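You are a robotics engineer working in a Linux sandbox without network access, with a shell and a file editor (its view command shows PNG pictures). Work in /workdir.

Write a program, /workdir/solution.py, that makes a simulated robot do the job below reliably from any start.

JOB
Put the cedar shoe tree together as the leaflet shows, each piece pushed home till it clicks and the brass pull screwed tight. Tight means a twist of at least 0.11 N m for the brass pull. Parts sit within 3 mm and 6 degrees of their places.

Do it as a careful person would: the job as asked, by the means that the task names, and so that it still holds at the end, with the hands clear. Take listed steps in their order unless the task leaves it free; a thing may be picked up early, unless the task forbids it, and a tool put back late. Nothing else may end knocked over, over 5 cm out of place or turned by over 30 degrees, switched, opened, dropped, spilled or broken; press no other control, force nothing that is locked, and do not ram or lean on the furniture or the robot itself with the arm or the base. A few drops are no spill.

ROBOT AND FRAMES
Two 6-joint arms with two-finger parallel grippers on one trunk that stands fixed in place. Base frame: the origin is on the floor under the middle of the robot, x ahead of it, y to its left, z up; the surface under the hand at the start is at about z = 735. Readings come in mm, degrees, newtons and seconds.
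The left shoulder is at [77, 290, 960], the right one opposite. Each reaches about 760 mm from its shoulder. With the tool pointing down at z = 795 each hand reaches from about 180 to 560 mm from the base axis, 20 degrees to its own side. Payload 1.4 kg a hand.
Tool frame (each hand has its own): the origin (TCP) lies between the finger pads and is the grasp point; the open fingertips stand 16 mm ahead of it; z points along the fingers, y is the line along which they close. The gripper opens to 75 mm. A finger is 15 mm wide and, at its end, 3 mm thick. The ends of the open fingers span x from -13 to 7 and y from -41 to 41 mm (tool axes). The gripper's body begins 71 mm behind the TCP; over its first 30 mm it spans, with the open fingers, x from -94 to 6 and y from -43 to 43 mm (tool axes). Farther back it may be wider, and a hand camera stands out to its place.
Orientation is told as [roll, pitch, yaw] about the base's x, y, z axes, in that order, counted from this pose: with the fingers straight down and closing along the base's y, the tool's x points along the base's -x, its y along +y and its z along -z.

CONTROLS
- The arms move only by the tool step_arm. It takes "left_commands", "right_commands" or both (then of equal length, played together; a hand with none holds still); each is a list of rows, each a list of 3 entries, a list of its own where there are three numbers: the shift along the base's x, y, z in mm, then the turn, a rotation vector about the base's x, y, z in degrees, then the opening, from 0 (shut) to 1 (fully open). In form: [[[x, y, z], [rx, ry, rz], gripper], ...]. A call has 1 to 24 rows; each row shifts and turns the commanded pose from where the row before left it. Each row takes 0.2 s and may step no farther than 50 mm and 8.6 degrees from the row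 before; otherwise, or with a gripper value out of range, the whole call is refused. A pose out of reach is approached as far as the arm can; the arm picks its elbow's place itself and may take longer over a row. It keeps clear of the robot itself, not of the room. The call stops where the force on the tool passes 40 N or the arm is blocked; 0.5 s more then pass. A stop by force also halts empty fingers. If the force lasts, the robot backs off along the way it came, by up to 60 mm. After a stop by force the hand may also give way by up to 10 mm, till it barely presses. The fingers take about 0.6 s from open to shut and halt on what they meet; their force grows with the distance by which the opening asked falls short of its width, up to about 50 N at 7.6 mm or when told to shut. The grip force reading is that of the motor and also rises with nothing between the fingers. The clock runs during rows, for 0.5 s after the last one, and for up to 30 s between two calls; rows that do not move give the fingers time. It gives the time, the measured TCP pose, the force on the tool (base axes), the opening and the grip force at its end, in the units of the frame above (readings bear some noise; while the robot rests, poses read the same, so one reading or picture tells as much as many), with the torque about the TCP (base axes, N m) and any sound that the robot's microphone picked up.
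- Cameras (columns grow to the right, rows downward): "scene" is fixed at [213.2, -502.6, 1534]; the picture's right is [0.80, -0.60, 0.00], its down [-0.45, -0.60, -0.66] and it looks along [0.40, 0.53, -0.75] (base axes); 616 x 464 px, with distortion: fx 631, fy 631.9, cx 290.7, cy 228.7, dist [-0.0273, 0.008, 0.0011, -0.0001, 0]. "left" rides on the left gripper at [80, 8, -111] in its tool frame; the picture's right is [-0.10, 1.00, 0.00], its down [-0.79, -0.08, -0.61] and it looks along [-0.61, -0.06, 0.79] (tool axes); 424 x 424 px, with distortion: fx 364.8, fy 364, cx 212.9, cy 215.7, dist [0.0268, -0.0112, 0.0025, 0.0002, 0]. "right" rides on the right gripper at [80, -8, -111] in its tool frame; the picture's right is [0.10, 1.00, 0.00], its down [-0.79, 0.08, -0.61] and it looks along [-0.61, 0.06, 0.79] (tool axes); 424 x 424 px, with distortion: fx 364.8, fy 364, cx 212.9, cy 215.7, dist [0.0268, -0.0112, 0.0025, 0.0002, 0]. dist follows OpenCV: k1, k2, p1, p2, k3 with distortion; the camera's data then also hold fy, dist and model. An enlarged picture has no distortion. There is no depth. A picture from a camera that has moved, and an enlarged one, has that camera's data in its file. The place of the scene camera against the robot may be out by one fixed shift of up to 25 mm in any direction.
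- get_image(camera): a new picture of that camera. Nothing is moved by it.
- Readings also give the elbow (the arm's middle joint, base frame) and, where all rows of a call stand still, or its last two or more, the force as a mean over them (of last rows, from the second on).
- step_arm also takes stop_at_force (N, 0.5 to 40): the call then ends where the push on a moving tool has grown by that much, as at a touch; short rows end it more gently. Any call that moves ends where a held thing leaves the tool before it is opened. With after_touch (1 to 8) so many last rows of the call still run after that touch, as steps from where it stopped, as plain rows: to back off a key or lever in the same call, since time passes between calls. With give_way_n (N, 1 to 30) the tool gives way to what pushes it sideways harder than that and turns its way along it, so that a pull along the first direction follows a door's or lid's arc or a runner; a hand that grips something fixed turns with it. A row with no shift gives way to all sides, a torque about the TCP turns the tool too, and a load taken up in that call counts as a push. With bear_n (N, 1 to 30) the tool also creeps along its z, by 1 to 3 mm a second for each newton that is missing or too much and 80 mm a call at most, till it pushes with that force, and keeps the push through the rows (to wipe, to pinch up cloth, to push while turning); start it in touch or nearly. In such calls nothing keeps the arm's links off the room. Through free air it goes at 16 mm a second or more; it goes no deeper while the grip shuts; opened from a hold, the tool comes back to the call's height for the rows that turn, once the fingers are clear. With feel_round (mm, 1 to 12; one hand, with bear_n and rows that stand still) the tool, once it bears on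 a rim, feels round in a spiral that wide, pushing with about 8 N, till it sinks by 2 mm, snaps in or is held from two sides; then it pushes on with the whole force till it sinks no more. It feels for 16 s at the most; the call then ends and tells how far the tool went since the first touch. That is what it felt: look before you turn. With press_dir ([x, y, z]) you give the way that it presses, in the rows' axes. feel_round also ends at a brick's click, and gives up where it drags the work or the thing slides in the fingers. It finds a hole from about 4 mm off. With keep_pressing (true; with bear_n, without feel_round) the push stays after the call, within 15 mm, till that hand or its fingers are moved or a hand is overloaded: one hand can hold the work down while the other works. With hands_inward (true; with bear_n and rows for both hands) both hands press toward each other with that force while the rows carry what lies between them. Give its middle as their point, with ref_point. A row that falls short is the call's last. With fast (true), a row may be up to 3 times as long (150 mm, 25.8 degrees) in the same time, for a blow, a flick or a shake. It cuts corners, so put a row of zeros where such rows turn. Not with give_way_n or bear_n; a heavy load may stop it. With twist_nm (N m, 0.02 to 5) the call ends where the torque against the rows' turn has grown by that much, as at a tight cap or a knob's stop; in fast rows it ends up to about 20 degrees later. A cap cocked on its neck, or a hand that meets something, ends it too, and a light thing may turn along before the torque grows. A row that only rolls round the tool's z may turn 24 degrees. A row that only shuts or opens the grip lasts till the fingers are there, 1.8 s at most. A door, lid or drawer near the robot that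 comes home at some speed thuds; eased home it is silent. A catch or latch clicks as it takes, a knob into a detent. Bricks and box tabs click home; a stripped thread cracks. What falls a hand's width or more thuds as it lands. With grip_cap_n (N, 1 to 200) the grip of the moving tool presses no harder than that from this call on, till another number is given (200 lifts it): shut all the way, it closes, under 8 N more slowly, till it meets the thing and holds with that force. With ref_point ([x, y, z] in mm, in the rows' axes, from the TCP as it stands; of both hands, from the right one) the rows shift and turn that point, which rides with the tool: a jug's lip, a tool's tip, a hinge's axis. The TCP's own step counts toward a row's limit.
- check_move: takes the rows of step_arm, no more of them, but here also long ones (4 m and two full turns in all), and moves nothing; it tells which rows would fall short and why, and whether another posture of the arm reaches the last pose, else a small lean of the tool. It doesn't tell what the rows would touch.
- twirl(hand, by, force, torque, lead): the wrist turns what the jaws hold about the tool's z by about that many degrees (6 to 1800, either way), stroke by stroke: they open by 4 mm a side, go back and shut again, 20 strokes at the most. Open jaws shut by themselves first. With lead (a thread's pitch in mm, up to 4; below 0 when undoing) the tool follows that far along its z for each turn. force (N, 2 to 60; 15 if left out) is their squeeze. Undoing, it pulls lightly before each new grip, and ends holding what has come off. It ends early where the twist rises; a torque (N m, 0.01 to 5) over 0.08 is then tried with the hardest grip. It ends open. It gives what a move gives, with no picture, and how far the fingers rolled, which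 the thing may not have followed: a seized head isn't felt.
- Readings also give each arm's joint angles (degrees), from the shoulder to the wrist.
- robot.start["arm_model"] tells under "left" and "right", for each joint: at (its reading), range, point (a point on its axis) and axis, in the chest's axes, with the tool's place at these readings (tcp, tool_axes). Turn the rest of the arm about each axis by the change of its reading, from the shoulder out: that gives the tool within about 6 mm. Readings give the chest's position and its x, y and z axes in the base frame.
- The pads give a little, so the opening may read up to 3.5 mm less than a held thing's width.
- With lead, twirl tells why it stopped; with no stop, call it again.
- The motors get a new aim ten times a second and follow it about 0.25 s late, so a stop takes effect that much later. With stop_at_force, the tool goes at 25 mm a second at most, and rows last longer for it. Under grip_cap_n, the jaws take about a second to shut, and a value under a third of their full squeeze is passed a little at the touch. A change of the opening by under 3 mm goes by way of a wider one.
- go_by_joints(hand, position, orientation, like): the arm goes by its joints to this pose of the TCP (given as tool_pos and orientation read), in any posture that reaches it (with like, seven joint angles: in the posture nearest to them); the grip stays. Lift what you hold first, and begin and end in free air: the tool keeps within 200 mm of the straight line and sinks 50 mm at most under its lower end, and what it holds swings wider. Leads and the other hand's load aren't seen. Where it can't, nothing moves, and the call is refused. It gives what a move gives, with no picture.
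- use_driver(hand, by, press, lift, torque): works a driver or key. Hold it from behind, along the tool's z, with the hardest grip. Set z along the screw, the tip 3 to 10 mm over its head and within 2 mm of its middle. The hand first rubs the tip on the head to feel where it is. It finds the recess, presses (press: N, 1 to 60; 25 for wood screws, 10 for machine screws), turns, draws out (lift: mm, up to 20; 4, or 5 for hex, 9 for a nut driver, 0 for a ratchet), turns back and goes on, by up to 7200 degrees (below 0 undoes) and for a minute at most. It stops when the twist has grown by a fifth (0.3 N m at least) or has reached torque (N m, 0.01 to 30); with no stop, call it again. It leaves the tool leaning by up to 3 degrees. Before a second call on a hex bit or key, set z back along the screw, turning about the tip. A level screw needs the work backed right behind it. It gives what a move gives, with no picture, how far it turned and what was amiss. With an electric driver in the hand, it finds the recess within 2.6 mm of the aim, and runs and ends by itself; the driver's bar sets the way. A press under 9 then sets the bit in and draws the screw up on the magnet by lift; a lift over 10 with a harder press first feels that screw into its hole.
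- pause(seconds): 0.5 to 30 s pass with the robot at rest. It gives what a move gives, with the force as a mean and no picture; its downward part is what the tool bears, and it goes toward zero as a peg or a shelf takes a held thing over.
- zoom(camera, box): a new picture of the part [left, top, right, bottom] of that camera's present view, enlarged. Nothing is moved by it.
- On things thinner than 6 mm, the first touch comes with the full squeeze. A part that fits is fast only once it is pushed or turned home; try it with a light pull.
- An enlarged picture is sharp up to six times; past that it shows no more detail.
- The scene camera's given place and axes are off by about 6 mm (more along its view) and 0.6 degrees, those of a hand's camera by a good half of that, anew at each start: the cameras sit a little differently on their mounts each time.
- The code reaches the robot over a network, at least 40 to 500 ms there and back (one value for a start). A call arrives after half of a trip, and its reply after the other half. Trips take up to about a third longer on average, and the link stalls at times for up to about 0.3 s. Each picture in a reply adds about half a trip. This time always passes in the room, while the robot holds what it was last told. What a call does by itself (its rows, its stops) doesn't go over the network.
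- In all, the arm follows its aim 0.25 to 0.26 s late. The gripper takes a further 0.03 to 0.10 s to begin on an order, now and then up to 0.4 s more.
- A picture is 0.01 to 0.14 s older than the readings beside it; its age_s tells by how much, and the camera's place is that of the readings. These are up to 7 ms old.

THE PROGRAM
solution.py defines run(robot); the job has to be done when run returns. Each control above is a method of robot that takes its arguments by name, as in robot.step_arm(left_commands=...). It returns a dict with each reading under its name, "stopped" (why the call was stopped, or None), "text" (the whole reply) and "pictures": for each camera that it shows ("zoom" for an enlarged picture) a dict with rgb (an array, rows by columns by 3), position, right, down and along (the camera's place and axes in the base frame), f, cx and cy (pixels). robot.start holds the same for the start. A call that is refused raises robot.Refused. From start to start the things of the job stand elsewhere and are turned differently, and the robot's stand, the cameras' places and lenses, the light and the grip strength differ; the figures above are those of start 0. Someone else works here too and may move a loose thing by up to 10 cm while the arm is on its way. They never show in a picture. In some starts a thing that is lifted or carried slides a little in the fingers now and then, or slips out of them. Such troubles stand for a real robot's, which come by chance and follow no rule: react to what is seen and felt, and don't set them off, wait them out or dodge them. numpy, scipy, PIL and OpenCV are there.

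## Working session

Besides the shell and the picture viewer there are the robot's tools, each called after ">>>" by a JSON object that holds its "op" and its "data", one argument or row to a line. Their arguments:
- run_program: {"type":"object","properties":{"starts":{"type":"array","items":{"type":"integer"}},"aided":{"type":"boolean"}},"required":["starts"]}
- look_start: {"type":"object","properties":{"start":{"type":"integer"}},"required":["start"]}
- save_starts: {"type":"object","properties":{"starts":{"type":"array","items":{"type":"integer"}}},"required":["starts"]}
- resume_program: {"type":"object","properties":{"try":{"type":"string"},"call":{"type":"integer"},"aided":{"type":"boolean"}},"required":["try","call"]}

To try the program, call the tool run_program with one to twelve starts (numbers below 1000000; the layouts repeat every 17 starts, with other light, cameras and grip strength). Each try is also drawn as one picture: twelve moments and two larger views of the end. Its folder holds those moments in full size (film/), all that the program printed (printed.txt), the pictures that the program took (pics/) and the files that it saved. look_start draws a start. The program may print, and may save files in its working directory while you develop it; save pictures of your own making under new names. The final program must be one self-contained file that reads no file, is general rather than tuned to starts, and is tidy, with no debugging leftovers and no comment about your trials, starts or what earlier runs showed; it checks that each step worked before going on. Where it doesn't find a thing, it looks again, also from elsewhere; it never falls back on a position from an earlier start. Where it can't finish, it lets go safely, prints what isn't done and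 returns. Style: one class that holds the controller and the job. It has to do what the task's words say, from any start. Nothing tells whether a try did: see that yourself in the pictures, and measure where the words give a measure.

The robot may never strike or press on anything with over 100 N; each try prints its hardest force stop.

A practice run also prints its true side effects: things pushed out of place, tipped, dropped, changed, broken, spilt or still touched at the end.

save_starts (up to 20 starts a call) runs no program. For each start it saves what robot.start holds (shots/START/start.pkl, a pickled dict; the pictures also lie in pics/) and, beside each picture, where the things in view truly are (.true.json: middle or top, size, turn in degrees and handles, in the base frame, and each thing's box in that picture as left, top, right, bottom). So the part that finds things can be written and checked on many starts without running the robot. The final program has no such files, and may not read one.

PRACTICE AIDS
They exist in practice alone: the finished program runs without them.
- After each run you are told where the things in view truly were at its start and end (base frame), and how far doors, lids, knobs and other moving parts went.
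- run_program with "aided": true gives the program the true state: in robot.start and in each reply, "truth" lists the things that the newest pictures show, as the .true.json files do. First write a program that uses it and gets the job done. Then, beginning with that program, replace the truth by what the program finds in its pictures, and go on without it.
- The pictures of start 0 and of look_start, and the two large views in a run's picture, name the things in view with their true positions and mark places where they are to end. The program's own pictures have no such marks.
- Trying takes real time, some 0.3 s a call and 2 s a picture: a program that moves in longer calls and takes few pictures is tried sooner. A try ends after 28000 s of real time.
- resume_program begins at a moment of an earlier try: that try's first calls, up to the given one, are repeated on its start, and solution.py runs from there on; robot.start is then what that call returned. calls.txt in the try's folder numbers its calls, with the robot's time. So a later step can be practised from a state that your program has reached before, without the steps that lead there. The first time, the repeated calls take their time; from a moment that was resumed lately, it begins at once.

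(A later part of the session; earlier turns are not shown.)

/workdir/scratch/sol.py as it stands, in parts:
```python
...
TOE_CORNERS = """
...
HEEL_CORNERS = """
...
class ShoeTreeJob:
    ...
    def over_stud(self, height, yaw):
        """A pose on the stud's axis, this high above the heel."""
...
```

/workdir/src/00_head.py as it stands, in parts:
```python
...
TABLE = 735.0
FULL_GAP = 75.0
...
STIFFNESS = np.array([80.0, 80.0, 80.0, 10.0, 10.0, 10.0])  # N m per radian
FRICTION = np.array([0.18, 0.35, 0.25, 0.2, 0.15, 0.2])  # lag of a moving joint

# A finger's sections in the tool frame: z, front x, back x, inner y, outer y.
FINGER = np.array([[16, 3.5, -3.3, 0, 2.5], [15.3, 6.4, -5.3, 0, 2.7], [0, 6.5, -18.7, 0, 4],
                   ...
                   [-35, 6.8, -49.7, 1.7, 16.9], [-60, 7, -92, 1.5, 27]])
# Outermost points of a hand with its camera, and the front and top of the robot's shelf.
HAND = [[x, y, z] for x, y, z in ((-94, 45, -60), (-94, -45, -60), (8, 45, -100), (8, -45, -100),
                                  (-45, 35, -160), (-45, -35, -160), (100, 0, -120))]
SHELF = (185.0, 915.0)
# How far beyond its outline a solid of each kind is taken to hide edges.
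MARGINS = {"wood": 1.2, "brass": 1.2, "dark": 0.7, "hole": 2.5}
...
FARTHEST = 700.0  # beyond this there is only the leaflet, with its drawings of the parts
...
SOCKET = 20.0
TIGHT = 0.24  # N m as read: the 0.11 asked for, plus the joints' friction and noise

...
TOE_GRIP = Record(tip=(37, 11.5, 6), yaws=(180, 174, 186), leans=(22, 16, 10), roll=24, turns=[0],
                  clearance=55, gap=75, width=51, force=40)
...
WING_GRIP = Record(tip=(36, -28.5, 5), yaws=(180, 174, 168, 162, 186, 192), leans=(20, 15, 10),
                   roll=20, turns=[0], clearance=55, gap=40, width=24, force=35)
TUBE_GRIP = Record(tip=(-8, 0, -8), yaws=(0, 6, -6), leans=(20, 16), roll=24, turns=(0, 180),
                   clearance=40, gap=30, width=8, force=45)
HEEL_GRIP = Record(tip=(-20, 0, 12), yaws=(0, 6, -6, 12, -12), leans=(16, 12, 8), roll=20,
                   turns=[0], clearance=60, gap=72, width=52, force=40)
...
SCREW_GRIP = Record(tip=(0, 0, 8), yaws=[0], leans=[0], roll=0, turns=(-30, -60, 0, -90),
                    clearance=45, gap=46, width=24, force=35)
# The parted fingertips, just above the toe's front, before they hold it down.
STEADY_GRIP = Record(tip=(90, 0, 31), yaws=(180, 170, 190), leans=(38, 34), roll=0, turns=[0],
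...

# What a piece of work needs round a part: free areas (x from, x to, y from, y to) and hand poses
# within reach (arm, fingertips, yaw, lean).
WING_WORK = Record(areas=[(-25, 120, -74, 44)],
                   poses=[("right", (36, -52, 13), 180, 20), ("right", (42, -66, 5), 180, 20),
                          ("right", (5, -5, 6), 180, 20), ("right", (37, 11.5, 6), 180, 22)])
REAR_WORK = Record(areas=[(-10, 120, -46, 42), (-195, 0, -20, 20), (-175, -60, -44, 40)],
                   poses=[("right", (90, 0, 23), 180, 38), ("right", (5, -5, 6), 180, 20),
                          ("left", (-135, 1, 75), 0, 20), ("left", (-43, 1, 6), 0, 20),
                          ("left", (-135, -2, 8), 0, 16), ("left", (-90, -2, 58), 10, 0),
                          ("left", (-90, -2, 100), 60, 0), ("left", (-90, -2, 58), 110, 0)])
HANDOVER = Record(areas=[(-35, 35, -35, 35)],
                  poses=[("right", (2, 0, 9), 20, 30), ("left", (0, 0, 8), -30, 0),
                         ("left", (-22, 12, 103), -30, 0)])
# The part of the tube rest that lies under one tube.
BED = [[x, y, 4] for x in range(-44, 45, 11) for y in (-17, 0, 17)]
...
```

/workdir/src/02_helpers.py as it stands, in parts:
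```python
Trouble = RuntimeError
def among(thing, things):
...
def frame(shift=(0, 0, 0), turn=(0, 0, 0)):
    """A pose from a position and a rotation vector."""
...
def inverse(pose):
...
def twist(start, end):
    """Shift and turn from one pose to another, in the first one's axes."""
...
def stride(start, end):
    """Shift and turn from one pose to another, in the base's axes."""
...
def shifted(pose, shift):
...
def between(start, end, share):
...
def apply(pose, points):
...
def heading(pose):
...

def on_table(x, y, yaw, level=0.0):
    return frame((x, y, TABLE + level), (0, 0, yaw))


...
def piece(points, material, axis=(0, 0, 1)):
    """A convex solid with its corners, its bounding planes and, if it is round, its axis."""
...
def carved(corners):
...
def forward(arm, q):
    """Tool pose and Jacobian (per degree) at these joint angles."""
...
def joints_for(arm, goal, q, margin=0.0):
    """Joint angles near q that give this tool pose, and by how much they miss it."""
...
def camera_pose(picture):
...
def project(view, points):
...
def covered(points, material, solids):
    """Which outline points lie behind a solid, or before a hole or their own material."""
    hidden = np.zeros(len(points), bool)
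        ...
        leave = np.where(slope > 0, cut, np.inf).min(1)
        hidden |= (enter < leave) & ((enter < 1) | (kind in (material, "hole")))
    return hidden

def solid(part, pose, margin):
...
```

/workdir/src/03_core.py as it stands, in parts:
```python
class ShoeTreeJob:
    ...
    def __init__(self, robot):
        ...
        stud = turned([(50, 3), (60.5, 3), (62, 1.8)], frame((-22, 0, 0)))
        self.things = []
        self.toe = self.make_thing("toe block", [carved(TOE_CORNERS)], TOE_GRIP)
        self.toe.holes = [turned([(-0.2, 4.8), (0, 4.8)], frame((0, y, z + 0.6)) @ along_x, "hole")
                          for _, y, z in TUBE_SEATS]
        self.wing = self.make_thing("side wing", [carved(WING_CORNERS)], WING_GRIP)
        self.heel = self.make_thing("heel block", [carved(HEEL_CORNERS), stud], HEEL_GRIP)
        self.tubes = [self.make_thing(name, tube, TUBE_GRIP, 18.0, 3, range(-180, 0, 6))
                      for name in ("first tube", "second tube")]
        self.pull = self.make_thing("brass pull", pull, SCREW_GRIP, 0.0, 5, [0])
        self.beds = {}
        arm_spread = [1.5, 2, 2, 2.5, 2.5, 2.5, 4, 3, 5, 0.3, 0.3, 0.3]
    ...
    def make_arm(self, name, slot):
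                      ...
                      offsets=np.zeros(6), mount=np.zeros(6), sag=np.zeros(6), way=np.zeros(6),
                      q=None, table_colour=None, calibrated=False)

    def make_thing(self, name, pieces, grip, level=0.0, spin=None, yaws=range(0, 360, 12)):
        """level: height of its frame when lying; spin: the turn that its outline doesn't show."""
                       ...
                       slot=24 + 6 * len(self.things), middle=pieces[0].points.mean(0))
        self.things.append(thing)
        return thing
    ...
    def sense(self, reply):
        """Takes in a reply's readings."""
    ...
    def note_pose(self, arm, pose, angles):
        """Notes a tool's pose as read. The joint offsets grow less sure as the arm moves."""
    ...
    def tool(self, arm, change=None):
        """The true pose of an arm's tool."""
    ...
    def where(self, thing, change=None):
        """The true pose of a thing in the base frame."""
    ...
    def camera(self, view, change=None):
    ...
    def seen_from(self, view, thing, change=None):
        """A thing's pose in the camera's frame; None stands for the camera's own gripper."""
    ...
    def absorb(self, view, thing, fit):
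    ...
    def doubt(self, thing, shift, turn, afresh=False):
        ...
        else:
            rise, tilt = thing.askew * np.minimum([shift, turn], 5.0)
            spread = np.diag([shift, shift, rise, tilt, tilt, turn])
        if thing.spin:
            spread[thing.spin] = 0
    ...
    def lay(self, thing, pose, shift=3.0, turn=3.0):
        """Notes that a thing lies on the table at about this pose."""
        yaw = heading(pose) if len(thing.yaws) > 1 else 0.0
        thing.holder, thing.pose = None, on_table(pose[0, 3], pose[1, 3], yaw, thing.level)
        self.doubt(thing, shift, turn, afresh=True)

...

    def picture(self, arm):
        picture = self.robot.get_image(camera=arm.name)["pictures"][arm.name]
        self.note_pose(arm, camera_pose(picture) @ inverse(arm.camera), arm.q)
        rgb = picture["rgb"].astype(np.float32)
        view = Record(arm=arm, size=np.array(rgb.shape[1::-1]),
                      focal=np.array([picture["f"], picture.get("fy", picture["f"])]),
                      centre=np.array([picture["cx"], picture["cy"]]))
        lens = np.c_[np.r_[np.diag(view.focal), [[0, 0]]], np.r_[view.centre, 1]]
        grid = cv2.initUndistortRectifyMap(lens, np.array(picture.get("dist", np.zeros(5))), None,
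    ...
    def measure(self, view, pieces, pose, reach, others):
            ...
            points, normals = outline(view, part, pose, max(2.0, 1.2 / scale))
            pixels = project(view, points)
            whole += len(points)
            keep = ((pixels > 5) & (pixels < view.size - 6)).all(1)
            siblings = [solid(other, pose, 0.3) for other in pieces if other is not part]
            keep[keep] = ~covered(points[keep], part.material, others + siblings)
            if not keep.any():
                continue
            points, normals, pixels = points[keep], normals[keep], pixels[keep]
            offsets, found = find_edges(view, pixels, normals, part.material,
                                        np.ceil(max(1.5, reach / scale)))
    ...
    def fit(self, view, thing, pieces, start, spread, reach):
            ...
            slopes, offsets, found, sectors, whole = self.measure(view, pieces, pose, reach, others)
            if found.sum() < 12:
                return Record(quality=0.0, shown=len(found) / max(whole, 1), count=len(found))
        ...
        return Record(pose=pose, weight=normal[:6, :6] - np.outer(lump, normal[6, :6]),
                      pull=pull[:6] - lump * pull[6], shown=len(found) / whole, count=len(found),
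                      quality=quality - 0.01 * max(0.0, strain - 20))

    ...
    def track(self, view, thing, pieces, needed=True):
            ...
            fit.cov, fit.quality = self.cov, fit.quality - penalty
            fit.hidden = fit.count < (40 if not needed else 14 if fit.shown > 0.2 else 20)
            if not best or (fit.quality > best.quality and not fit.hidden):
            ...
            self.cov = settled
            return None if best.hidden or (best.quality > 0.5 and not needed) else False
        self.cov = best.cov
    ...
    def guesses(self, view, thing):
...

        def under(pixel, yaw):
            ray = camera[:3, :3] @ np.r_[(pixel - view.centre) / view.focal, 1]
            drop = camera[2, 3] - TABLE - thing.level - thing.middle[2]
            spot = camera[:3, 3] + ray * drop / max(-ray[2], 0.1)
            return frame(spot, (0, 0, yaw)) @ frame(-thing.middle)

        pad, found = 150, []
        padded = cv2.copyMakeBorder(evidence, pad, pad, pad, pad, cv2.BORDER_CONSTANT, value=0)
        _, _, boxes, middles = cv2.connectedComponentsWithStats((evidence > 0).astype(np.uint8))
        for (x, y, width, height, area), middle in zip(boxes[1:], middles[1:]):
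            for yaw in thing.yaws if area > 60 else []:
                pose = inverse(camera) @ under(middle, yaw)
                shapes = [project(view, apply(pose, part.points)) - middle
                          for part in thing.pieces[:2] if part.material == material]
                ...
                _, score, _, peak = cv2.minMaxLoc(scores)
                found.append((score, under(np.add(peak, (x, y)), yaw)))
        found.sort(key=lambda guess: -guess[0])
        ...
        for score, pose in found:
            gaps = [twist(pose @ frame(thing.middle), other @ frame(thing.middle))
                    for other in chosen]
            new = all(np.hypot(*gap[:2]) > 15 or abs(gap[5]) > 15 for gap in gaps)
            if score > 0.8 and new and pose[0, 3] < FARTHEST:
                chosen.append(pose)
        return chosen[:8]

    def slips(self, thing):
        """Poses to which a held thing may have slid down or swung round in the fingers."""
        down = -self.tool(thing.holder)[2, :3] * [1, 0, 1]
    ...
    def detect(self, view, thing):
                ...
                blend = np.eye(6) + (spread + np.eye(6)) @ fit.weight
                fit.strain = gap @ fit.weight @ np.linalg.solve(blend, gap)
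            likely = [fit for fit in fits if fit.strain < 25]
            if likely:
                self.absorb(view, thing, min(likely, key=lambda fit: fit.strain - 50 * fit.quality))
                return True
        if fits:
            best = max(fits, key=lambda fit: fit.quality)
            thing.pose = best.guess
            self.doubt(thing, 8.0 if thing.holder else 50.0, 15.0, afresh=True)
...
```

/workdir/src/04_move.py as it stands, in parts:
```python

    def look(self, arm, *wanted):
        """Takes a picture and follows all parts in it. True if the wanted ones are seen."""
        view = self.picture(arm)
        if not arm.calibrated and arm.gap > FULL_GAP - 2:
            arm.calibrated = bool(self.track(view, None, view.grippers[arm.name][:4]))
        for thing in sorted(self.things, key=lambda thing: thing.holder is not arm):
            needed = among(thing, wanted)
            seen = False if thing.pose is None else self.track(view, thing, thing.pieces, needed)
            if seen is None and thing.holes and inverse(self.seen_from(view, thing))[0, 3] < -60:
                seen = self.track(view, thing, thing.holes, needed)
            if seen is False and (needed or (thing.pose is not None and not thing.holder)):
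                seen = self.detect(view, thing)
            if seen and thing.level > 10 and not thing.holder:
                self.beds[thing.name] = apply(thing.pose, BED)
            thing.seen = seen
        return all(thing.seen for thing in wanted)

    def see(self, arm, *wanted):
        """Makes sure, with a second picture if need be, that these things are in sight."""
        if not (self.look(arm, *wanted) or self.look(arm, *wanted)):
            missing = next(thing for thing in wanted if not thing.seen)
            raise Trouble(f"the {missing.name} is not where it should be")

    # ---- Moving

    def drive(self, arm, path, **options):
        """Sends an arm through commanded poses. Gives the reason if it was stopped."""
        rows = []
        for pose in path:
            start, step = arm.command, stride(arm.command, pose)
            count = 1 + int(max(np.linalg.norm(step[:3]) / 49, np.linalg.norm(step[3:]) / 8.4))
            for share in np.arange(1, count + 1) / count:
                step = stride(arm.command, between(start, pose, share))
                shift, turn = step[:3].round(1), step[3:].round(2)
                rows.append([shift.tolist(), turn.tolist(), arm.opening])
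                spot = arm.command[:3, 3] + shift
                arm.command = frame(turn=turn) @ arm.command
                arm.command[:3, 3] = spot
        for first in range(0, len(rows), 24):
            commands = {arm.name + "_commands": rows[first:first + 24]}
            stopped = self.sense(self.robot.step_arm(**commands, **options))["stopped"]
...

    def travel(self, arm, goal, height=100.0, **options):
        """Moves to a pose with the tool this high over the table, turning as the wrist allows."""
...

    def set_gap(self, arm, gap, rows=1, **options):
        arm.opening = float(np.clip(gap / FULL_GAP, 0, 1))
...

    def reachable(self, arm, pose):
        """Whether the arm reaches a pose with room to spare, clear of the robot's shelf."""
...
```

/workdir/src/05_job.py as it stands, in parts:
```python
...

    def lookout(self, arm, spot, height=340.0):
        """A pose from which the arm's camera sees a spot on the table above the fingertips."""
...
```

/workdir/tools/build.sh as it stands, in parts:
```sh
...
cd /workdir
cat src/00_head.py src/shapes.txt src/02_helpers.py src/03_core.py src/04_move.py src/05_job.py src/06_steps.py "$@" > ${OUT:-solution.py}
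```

```bash
cd /workdir; cp -r src scratch/src_bak2; python3 - <<'E'
import re
def sub(path, old, new, count=1):
    s=open(path).read(); assert s.count(old)>=1, (path, old); assert count!=1 or s.count(old)==1, (path, old, s.count(old)); open(path,'w').write(s.replace(old,new))
H='src/00_head.py'
sub(H,'''FRICTION = np.array([0.18, 0.35, 0.25, 0.2, 0.15, 0.2])  # lag of a moving joint
''','''FRICTION = np.array([0.18, 0.35, 0.25, 0.2, 0.15, 0.2])  # lag of a moving joint
LEEWAY = np.array([6, 6, 22, 8, 8, 11])  # kept from the joints' limits
''')
sub(H,'''# Outermost points of a hand with its camera, and the front and top of the robot's shelf.
HAND = [[x, y, z] for x, y, z in ((-94, 45, -60), (-94, -45, -60), (8, 45, -100), (8, -45, -100),
                                  (-45, 35, -160), (-45, -35, -160), (100, 0, -120))]
SHELF = (185.0, 915.0)
''','''# The gripper's body and its camera: half the width, and the corners' x and z.
HAND = [(45, [(-64, -45), (-94, -62), (-94, -100), (-45, -160), (8, -160), (8, -45)]),
        (20, [(8, -100), (97, -98), (100, -120), (8, -160)])]
SHELF = (185.0, 915.0)  # front and top of the robot's own shelf
''')
sub(H,'''TIGHT = 0.24''','''# Aims tried one after another at a hole: across the camera's view, and along it.
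SEARCH = [(0, 0), (0, 1.8), (0, -1.8), (1.8, 0), (-1.8, 0), (0, 3.6), (0, -3.6), (1.8, 2),
          (-1.8, 2), (1.8, -2), (-1.8, -2)]
TIGHT = 0.24''')
sub(H,'roll=20, turns=[0], clearance=55, gap=40, width=24, force=35)','roll=20, turns=[0], clearance=55, gap=35, width=24, force=35)')
sub(H,'''# The parted fingertips,''','''# For a pull that lies on its side: two grips that can stand it up, and one that can only move it.
RIGHTING_GRIPS = [Record(tip=(4.7, 0, 13.5), yaws=[yaw], leans=[lean], roll=0, turns=[0],
                         clearance=45, gap=46, width=24, force=35)
                  for yaw, lean in ((180, -32), (0, 42))]
SHIFTING_GRIPS = [Record(tip=(8.5, 0, 17), yaws=[yaw], leans=leans, roll=0, turns=[0],
                         clearance=45, gap=46, width=24, force=35)
                  for yaw, leans in ((180, (-64, -49)), (0, (84, 99)))]
# The parted fingertips,''')
s=open(H).read()
a=s.index('# What a piece of work needs'); b=s.index('# The part of the tube rest')
s=s[:a]+'''# What a piece of work needs round a part: free areas (x from, x to, y from, y to) and hand poses
# within reach (arm, fingertips, yaw, lean).
WING_WORK = Record(areas=[(-25, 120, -74, 44)],
                   poses=[("right", (36, -52, 13), 180, 20), ("right", (42, -66, 5), 180, 20),
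                          ("right", (5, -5, 6), 180, 20), ("right", (37, 11.5, 6), 180, 22),
                          ("right", (65, -5, 87), 180, 20)])
REAR_WORK = Record(areas=[(-10, 120, -46, 42), (-195, 0, -20, 20), (-175, -60, -44, 40)],
                   poses=[("right", (90, 0, 23), 180, 38), ("right", (168, 0, 90), 180, 38),
                          ("right", (5, -5, 6), 180, 20), ("left", (-25, 1, 72), 0, 20),
                          ("left", (-135, 1, 75), 0, 20), ("left", (-43, 1, 6), 0, 20),
                          ("left", (-135, -2, 8), 0, 16), ("left", (-90, -2, 58), 10, 0),
                          ("left", (-90, -2, 100), 60, 0), ("left", (-90, -2, 58), 110, 0)])
'''+s[b:]
open(H,'w').write(s)

P='src/02_helpers.py'
sub(P,'''def on_table(x, y, yaw, level=0.0):
    return frame((x, y, TABLE + level), (0, 0, yaw))
''','''def on_table(x, y, yaw):
    return frame((x, y, TABLE), (0, 0, yaw))


def paced(start, goals, speed):
    """Poses a row apart on straight lines through the goals, slower at both ends."""
    poses = [start]
    for goal in goals:
        first, step = poses[-1], stride(poses[-1], goal)
        length = max(np.linalg.norm(step[:3]), 6 * np.linalg.norm(step[3:]))
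        if length > 0.01:
            shares = np.linspace(0, 1, 2 + int(length / speed))[1:]
            poses += [between(first, goal, share) for share in shares]
    if len(poses) == 1:
        return poses
    while np.linalg.norm(stride(*poses[-2:])) > 10:
        poses.insert(-1, between(*poses[-2:], 0.55))
    if np.linalg.norm(stride(*poses[:2])) > 20:
        poses.insert(1, between(*poses[:2], 0.35))
    return poses[1:]
''')
sub(P,'''    """Which outline points lie behind a solid, or before a hole or their own material."""''','''    """Which outline points lie behind a solid, or before brass, a hole or their own material."""''')
sub(P,'(kind in (material, "hole"))','(kind in (material, "brass", "hole"))')

C='src/03_core.py'
sub(C,'''        self.things = []
        self.toe = self.make_thing("toe block", [carved(TOE_CORNERS)], TOE_GRIP)
''','''        self.hand = [piece([[x, y, z] for x, z in corners for y in (-half, half)], "dark")
                     for half, corners in HAND]
        standing = [Record(pose=np.eye(4), yaws=range(0, 360, 12))]
        lying = [Record(pose=frame((0, 0, z)), yaws=range(-180, 0, 6)) for z in (18, 4.5)]
        upright = Record(pose=np.eye(4), yaws=[0])
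        fallen = Record(pose=frame((0, 0, 7.4), (0, 74, 0)), yaws=range(0, 360, 20))
        self.things = []
        self.toe = self.make_thing("toe block", [carved(TOE_CORNERS)], TOE_GRIP, standing)
''')
sub(C,'''WING_GRIP)
        self.heel = self.make_thing("heel block", [carved(HEEL_CORNERS), stud], HEEL_GRIP)
        self.tubes = [self.make_thing(name, tube, TUBE_GRIP, 18.0, 3, range(-180, 0, 6))
                      for name in ("first tube", "second tube")]
        self.pull = self.make_thing("brass pull", pull, SCREW_GRIP, 0.0, 5, [0])
''','''WING_GRIP, standing)
        self.heel = self.make_thing("heel block", [carved(HEEL_CORNERS), stud], HEEL_GRIP, standing)
        self.tubes = [self.make_thing(name, tube, TUBE_GRIP, lying, spin=3)
                      for name in ("first tube", "second tube")]
        self.pull = self.make_thing("brass pull", pull, SCREW_GRIP, [upright, fallen], spin=5)
''')
sub(C,'q=None, table_colour=None, calibrated=False)','q=None, table_colour=None, calibrated=False, astray=False)')
s=open(C).read()
a=s.index('    def make_thing'); b=s.index('        self.things.append(thing)')
s=s[:a]+'''    def make_thing(self, name, pieces, grip, rests, spin=None):
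        """rests: the ways it can lie on the table; spin: the turn that its outline doesn't show."""
        thing = Record(name=name, pieces=pieces, grip=grip, rests=rests, spin=spin, holes=[],
                       pose=None, origin=None, last=None, holder=None, seen=None,
                       slot=24 + 6 * len(self.things), middle=pieces[0].points.mean(0))
'''+s[b:]
open(C,'w').write(s)
sub(C,'''            rise, tilt = thing.askew * np.minimum([shift, turn], 5.0)
            spread = np.diag([shift, shift, rise, tilt, tilt, turn])
''','''            rise = min(shift, 3.0) * (thing.pose[2, 3] > TABLE + 40)
            spread = np.kron(np.eye(2), thing.pose[:3, :3].T) * [shift, shift, rise, 0, 0, turn]
''')
sub(C,'''        yaw = heading(pose) if len(thing.yaws) > 1 else 0.0
        thing.holder, thing.pose = None, on_table(pose[0, 3], pose[1, 3], yaw, thing.level)
''','''        rest = min(thing.rests, key=lambda rest: np.linalg.norm(
            (pose[2] - rest.pose[2] - (0, 0, 0, TABLE)) * (30, 30, 30, 1)))
        yaw = heading(pose @ inverse(rest.pose)) if len(rest.yaws) > 1 else 0.0
        thing.holder, thing.pose = None, on_table(*pose[:2, 3], yaw) @ rest.pose
''')
sub(C,'''    def picture(self, arm):
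        picture = self.robot.get_image(camera=arm.name)["pictures"][arm.name]
        self.note_pose(arm, camera_pose(picture) @ inverse(arm.camera), arm.q)
''','''    def picture(self, arm):
        """A hand camera's view, taken once the arm has stopped swinging."""
        for _ in range(6):
            before, picture = arm.read, self.robot.get_image(camera=arm.name)["pictures"][arm.name]
            self.note_pose(arm, camera_pose(picture) @ inverse(arm.camera), arm.q)
            if np.linalg.norm(stride(before, arm.read)) < 2.2:
                break
''')
sub(C,'''            pixels = project(view, points)
            whole += len(points)
            keep = ((pixels > 5) & (pixels < view.size - 6)).all(1)
            siblings = [solid(other, pose, 0.3) for other in pieces if other is not part]
            keep[keep] = ~covered(points[keep], part.material, others + siblings)
''','''            pixels = project(view, points)
            seam = 2.0 * (part.material == "wood")
            siblings = [solid(other, pose, 0.3 + seam * (other.material == "wood"))
                        for other in pieces if other is not part]
            keep = ~covered(points, part.material, siblings)
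            whole += keep.sum()
            keep &= ((pixels > 5) & (pixels < view.size - 6)).all(1)
            keep[keep] = ~covered(points[keep], part.material, others)
''')
sub(C,'if found.sum() < 12:','if found.sum() < 8:')
sub(C,'''count=len(found),
                      quality=quality - 0.01 * max(0.0, strain - 20))''','''count=len(found),
                      quality=quality - 0.01 * max(0.0, strain - 20), strain=strain)''')
sub(C,'''(40 if not needed else 14 if fit.shown > 0.2 else 20)''','''(40 if not needed else 10 if fit.shown > 0.2 else 20)''')
sub(C,'''            return None if best.hidden or (best.quality > 0.5 and not needed) else False''','''            return None if best.hidden or best.quality > 0.5 else False''')
sub(C,'''        def under(pixel, yaw):
            ray = camera[:3, :3] @ np.r_[(pixel - view.centre) / view.focal, 1]
            drop = camera[2, 3] - TABLE - thing.level - thing.middle[2]
            spot = camera[:3, 3] + ray * drop / max(-ray[2], 0.1)
            return frame(spot, (0, 0, yaw)) @ frame(-thing.middle)

        pad, found = 150, []
''','''        def under(pixel, lying):
            ray = camera[:3, :3] @ np.r_[(pixel - view.centre) / view.focal, 1]
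            centre = apply(lying, thing.middle)
            spot = camera[:3, 3] + ray * (camera[2, 3] - centre[2]) / max(-ray[2], 0.1)
            return shifted(lying, spot - centre)

        ways = [on_table(0, 0, yaw) @ rest.pose for rest in thing.rests for yaw in rest.yaws]
        pad, found = 150, []
''')
sub(C,'''            for yaw in thing.yaws if area > 60 else []:
                pose = inverse(camera) @ under(middle, yaw)
''','''            for lying in ways if area > 60 else []:
                pose = inverse(camera) @ under(middle, lying)
''')
sub(C,'under(np.add(peak, (x, y)), yaw)','under(np.add(peak, (x, y)), lying)')
sub(C,'''            gaps = [twist(pose @ frame(thing.middle), other @ frame(thing.middle))
                    for other in chosen]
            new = all(np.hypot(*gap[:2]) > 15 or abs(gap[5]) > 15 for gap in gaps)
            if score > 0.8 and new and pose[0, 3] < FARTHEST:
                chosen.append(pose)
        return chosen[:8]
''','''            gaps = [twist(pose @ frame(thing.middle), other @ frame(thing.middle))
                    for other in chosen]
            new = all(np.linalg.norm(gap[:3]) > 12 or np.linalg.norm(gap[3:]) > 21 for gap in gaps)
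            if score > 0.8 and new and pose[0, 3] < FARTHEST and len(chosen) < 10:
                chosen.append(pose)
        if thing is self.pull and self.toe.pose is not None and not among(self.heel, self.things):
            chosen.append(self.over_stud(3, 0))
        return chosen
''')
sub(C,'''                fit.strain = gap @ fit.weight @ np.linalg.solve(blend, gap)
            likely = [fit for fit in fits if fit.strain < 25]
            if likely:
                self.absorb(view, thing, min(likely, key=lambda fit: fit.strain - 50 * fit.quality))
                return True
        if fits:
            best = max(fits, key=lambda fit: fit.quality)
''','''                fit.jump = gap @ fit.weight @ np.linalg.solve(blend, gap)
            likely = [fit for fit in fits if fit.jump < 25 and fit.guess[2, 2] * known[2, 2] > 0.9]
            if likely:
                self.absorb(view, thing, min(likely, key=lambda fit: fit.jump - 50 * fit.quality))
                return True
        if fits:
            best = max(fits, key=lambda fit: fit.quality - 0.01 * fit.strain)
''')
E
sed -n '/def detect/,$p' src/03_core.py
```

```text
    def detect(self, view, thing):
        """Looks for a thing anywhere in this picture: on the table, or between the fingers."""
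        known, settled, fits = thing.pose, self.cov.copy(), []
        for pose in self.slips(thing) if thing.holder else self.guesses(view, thing):
            thing.pose = pose
            self.doubt(thing, 6.0, 8.0, afresh=True)
            fit = self.fit(view, thing, thing.pieces, *self.expect(view, thing), 5.0)
            if fit.quality > 0.75 and (fit.count > 25 if thing.holder else fit.shown > 0.55):
                fit.guess = pose
                fits.append(fit)
        thing.pose, self.cov = known, settled
        if known is not None:
            pose, spread = self.expect(view, thing)
            for fit in fits:
                gap = twist(pose, fit.pose)
                blend = np.eye(6) + (spread + np.eye(6)) @ fit.weight
                fit.jump = gap @ fit.weight @ np.linalg.solve(blend, gap)
            likely = [fit for fit in fits if fit.jump < 25 and fit.guess[2, 2] * known[2, 2] > 0.9]
            if likely:
                self.absorb(view, thing, min(likely, key=lambda fit: fit.jump - 50 * fit.quality))
                return True
        if fits:
            best = max(fits, key=lambda fit: fit.quality - 0.01 * fit.strain)
            thing.pose = best.guess
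            self.doubt(thing, 8.0 if thing.holder else 50.0, 15.0, afresh=True)
            self.absorb(view, thing, best)
        return bool(fits)
```

```bash
cd /workdir; cat > tools/ed.py <<'E'
def sub(path, old, new, count=1):
    s=open(path).read(); assert s.count(old)==count, (path, old, s.count(old)); open(path,'w').write(s.replace(old,new))
def span(path, first, last, new):
    s=open(path).read(); a=s.index(first); b=s.index(last,a) if last else len(s); open(path,'w').write(s[:a]+new+s[b:])
H,P,C,M,J,S=['/workdir/src/'+n for n in ('00_head.py','02_helpers.py','03_core.py','04_move.py','05_job.py','06_steps.py')]
E
python3 - <<'E'
import sys; sys.path.insert(0,'/workdir/tools')
from ed import *
span(C,'    def detect',None,'''    def detect(self, view, thing):
        """Looks for a thing anywhere in this picture: on the table, or between the fingers."""
        known, settled, fits = thing.pose, self.cov.copy(), []
        for pose in self.slips(thing) if thing.holder else self.guesses(view, thing):
            thing.pose = pose
            self.doubt(thing, 6.0, 8.0, afresh=True)
            fit = self.fit(view, thing, thing.pieces, *self.expect(view, thing), 5.0)
            if fit.quality > 0.75 and (fit.count > 25 if thing.holder else fit.shown > 0.6):
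                unusual = abs(pose[2, 3] - TABLE - thing.rests[0].pose[2, 3]) > 1
                fit.guess, fit.score = pose, 100 * fit.quality - fit.strain - 8 * unusual
                fits.append(fit)
        thing.pose, self.cov = known, settled
        if known is not None:
            pose, spread = self.expect(view, thing)
            for fit in sorted(fits, key=lambda fit: -fit.score):
                gap = twist(pose, fit.pose)
                blend = np.eye(6) + (spread + np.eye(6)) @ fit.weight
                alike = thing.holder or abs(fit.guess[2, 3] - known[2, 3]) < 5
                if alike and gap @ fit.weight @ np.linalg.solve(blend, gap) < 25:
                    self.absorb(view, thing, fit)
                    return True
        if fits:
            best = max(fits, key=lambda fit: fit.score)
            thing.pose = best.guess
            self.doubt(thing, 8.0 if thing.holder else 50.0, 15.0, afresh=True)
            self.absorb(view, thing, best)
        return bool(fits)
''')
span(M,'    def look','    def travel','''    def look(self, arm, *wanted):
        """Takes a picture and follows all parts in it. True if the wanted ones are seen."""
        view = self.picture(arm)
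        if not arm.calibrated and arm.gap > FULL_GAP - 2:
            arm.calibrated = bool(self.track(view, None, view.grippers[arm.name][:4]))
        for thing in sorted(self.things, key=lambda thing: thing.holder is not arm):
            needed, known = among(thing, wanted), thing.pose is not None
            seen = known and self.track(view, thing, thing.pieces, needed)
            if seen is None and thing.holes and inverse(self.seen_from(view, thing))[0, 3] < -60:
                seen = self.track(view, thing, thing.holes, needed) or None
            if not seen and (needed or (seen is False and known and not thing.holder)):
                seen = self.detect(view, thing) or seen
            if seen and among(thing, self.tubes) and thing.pose[2, 3] > TABLE + 10:
                self.beds[thing.name] = apply(thing.pose, BED)
            thing.seen = seen
        return all(thing.seen for thing in wanted)

    def see(self, arm, *wanted, dimly=()):
        """Makes sure, with a second picture if need be, that these things are in sight; of those
        that may show only dimly, that they have not gone."""
        for _ in range(2):
            self.look(arm, *wanted, *dimly)
            missing = [thing for thing in wanted if not thing.seen]
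            missing += [thing for thing in dimly if thing.seen is False]
            if not missing:
                return
        raise Trouble(f"the {missing[0].name} is not where it should be")

    # ---- Moving

    def drive(self, arm, path, **options):
        """Sends an arm through commanded poses. Gives the reason if it was stopped."""
        rows = []
        for pose in path:
            start, step = arm.command, stride(arm.command, pose)
            count = 1 + int(max(np.linalg.norm(step[:3]) / 49, np.linalg.norm(step[3:]) / 8.4))
            for share in np.arange(1, count + 1) / count:
                step = stride(arm.command, between(start, pose, share))
                shift, turn = step[:3].round(1), step[3:].round(2)
                rows.append([shift.tolist(), turn.tolist(), arm.opening])
                spot = arm.command[:3, 3] + shift
                arm.command = frame(turn=turn) @ arm.command
                arm.command[:3, 3] = spot
        for first in range(0, len(rows), 24):
            commands = {arm.name + "_commands": rows[first:first + 24]}
            try:
                reply = self.sense(self.robot.step_arm(**commands, **options))
            except self.robot.Refused as refusal:
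                arm.command, arm.astray = arm.read, True
                raise Trouble(f"a move was refused ({refusal})") from refusal
            arm.astray |= "out of reach" in reply["text"]
            if reply["stopped"]:
                for hand in self.arms:
                    hand.command, hand.astray = hand.read, True
                return reply["stopped"]
        return None

    def commands(self, arm, poses, loads=None):
        """Commands that take the tool through true poses, allowing for friction and for loads."""
        q, path = arm.q + arm.offsets, []
        for index, pose in enumerate(poses):
            before, q = q, joints_for(arm, pose, q)[0]
            arm.way = np.clip((q - before) / 0.04, -1, 1)
            arm.aim = q - arm.offsets + arm.sag + FRICTION * arm.way
            if loads is not None:
                force, point = loads[index]
                wrench = np.r_[np.degrees(force), np.cross(point - pose[:3, 3], force)] / 1000
                arm.aim = arm.aim + np.degrees(forward(arm, q)[1].T @ wrench / STIFFNESS)
            count = 1 + int(np.abs(q - before)[:3].max() / 9)
            path += [forward(arm, arm.aim - (q - before) * left / count)[0]
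                     for left in reversed(range(count))]
        return path

    def glide(self, arm, *goals, speed):
        """Moves through true poses, wherever that ends; speed is in mm a row."""
        path = self.commands(arm, paced(self.tool(arm), goals, speed))
        stopped = self.drive(arm, path + path[-1:] * 2)
        if stopped:
            raise Trouble(f"the {arm.name} arm was stopped ({stopped})")

    def move(self, arm, *goals, speed=40.0, corrections=0, within=16.0):
        """Moves through free air, learning by how much the arm sags. After a stop the pose that
        the robot aims at is not known well (astray), and is taken from where the arm ends up."""
        for _ in range(1 + corrections + arm.astray):
            astray, arm.astray = arm.astray, False
            self.glide(arm, *goals, speed=speed)
            goals, miss = goals[-1:], stride(self.tool(arm), goals[-1])
            distance = np.linalg.norm(miss[:3])
            if astray or arm.astray:
                arm.command = forward(arm, arm.q + arm.sag + FRICTION * arm.way)[0]
            elif distance > 16:
                break
            else:
                lag = np.clip(arm.aim - arm.q - FRICTION * arm.way, -2.5, 2.5)
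                arm.sag = arm.sag + 0.5 * np.abs(arm.way) * (lag - arm.sag)
            if distance < 1.0 and np.linalg.norm(miss[3:]) < 0.5:
                break
        if distance > within:
            arm.astray = True
            raise Trouble(f"the {arm.name} hand fell {distance:.0f} mm short of its goal")

''')
span(M,'    def travel','    def set_gap','''    def travel(self, arm, goal, height=100.0):
        """Moves to a pose with the tool this high over the table, turning as the wrist allows."""
        start, level = self.tool(arm), TABLE + height
        step = stride(start, goal)
        if np.linalg.norm(step[:2]) < 25 and np.abs(step[3:]).max() < 30:
            return self.move(arm, goal)
        first, last = [shifted(end, (0, 0, max(0.0, level - end[2, 3]))) for end in (start, goal)]
        return self.move(arm, first, *self.arc(arm, first, last), goal)

    def arc(self, arm, first, last):
        """Poses on the straight line from one to another, turned as the joints would turn them."""
        q_first, q_last = joints_for(arm, first, arm.q)[0], self.posture(arm, last)[0]
        route = []
        for share in np.linspace(0, 1, 2 + int(np.abs(q_last - q_first).max() / 30))[1:-1]:
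            pose = forward(arm, q_first + share * (q_last - q_first))[0]
            pose[:3, 3] = between(first, last, share)[:3, 3]
            route.append(pose)
        return route + [last]

''')
span(M,'    def reachable',None,'''    def reachable(self, arm, pose, points=(), spare=0.0):
        """Whether the arm reaches a pose with the hand clear of shelf, table and these points."""
        for part in self.hand:
            x, _, z = apply(pose, part.points).T
            planes = solid(part, pose, 3.0)[1]
            if (z < np.where(x < SHELF[0], SHELF[1], TABLE + 3)).any():
                return False
            if len(points) and (points @ planes[:, :3].T + planes[:, 3]).max(1).min() < 0:
                return False
        return self.posture(arm, pose, LEEWAY + spare)[1] < 0.5
''')
E
```

```text
(no output)
```

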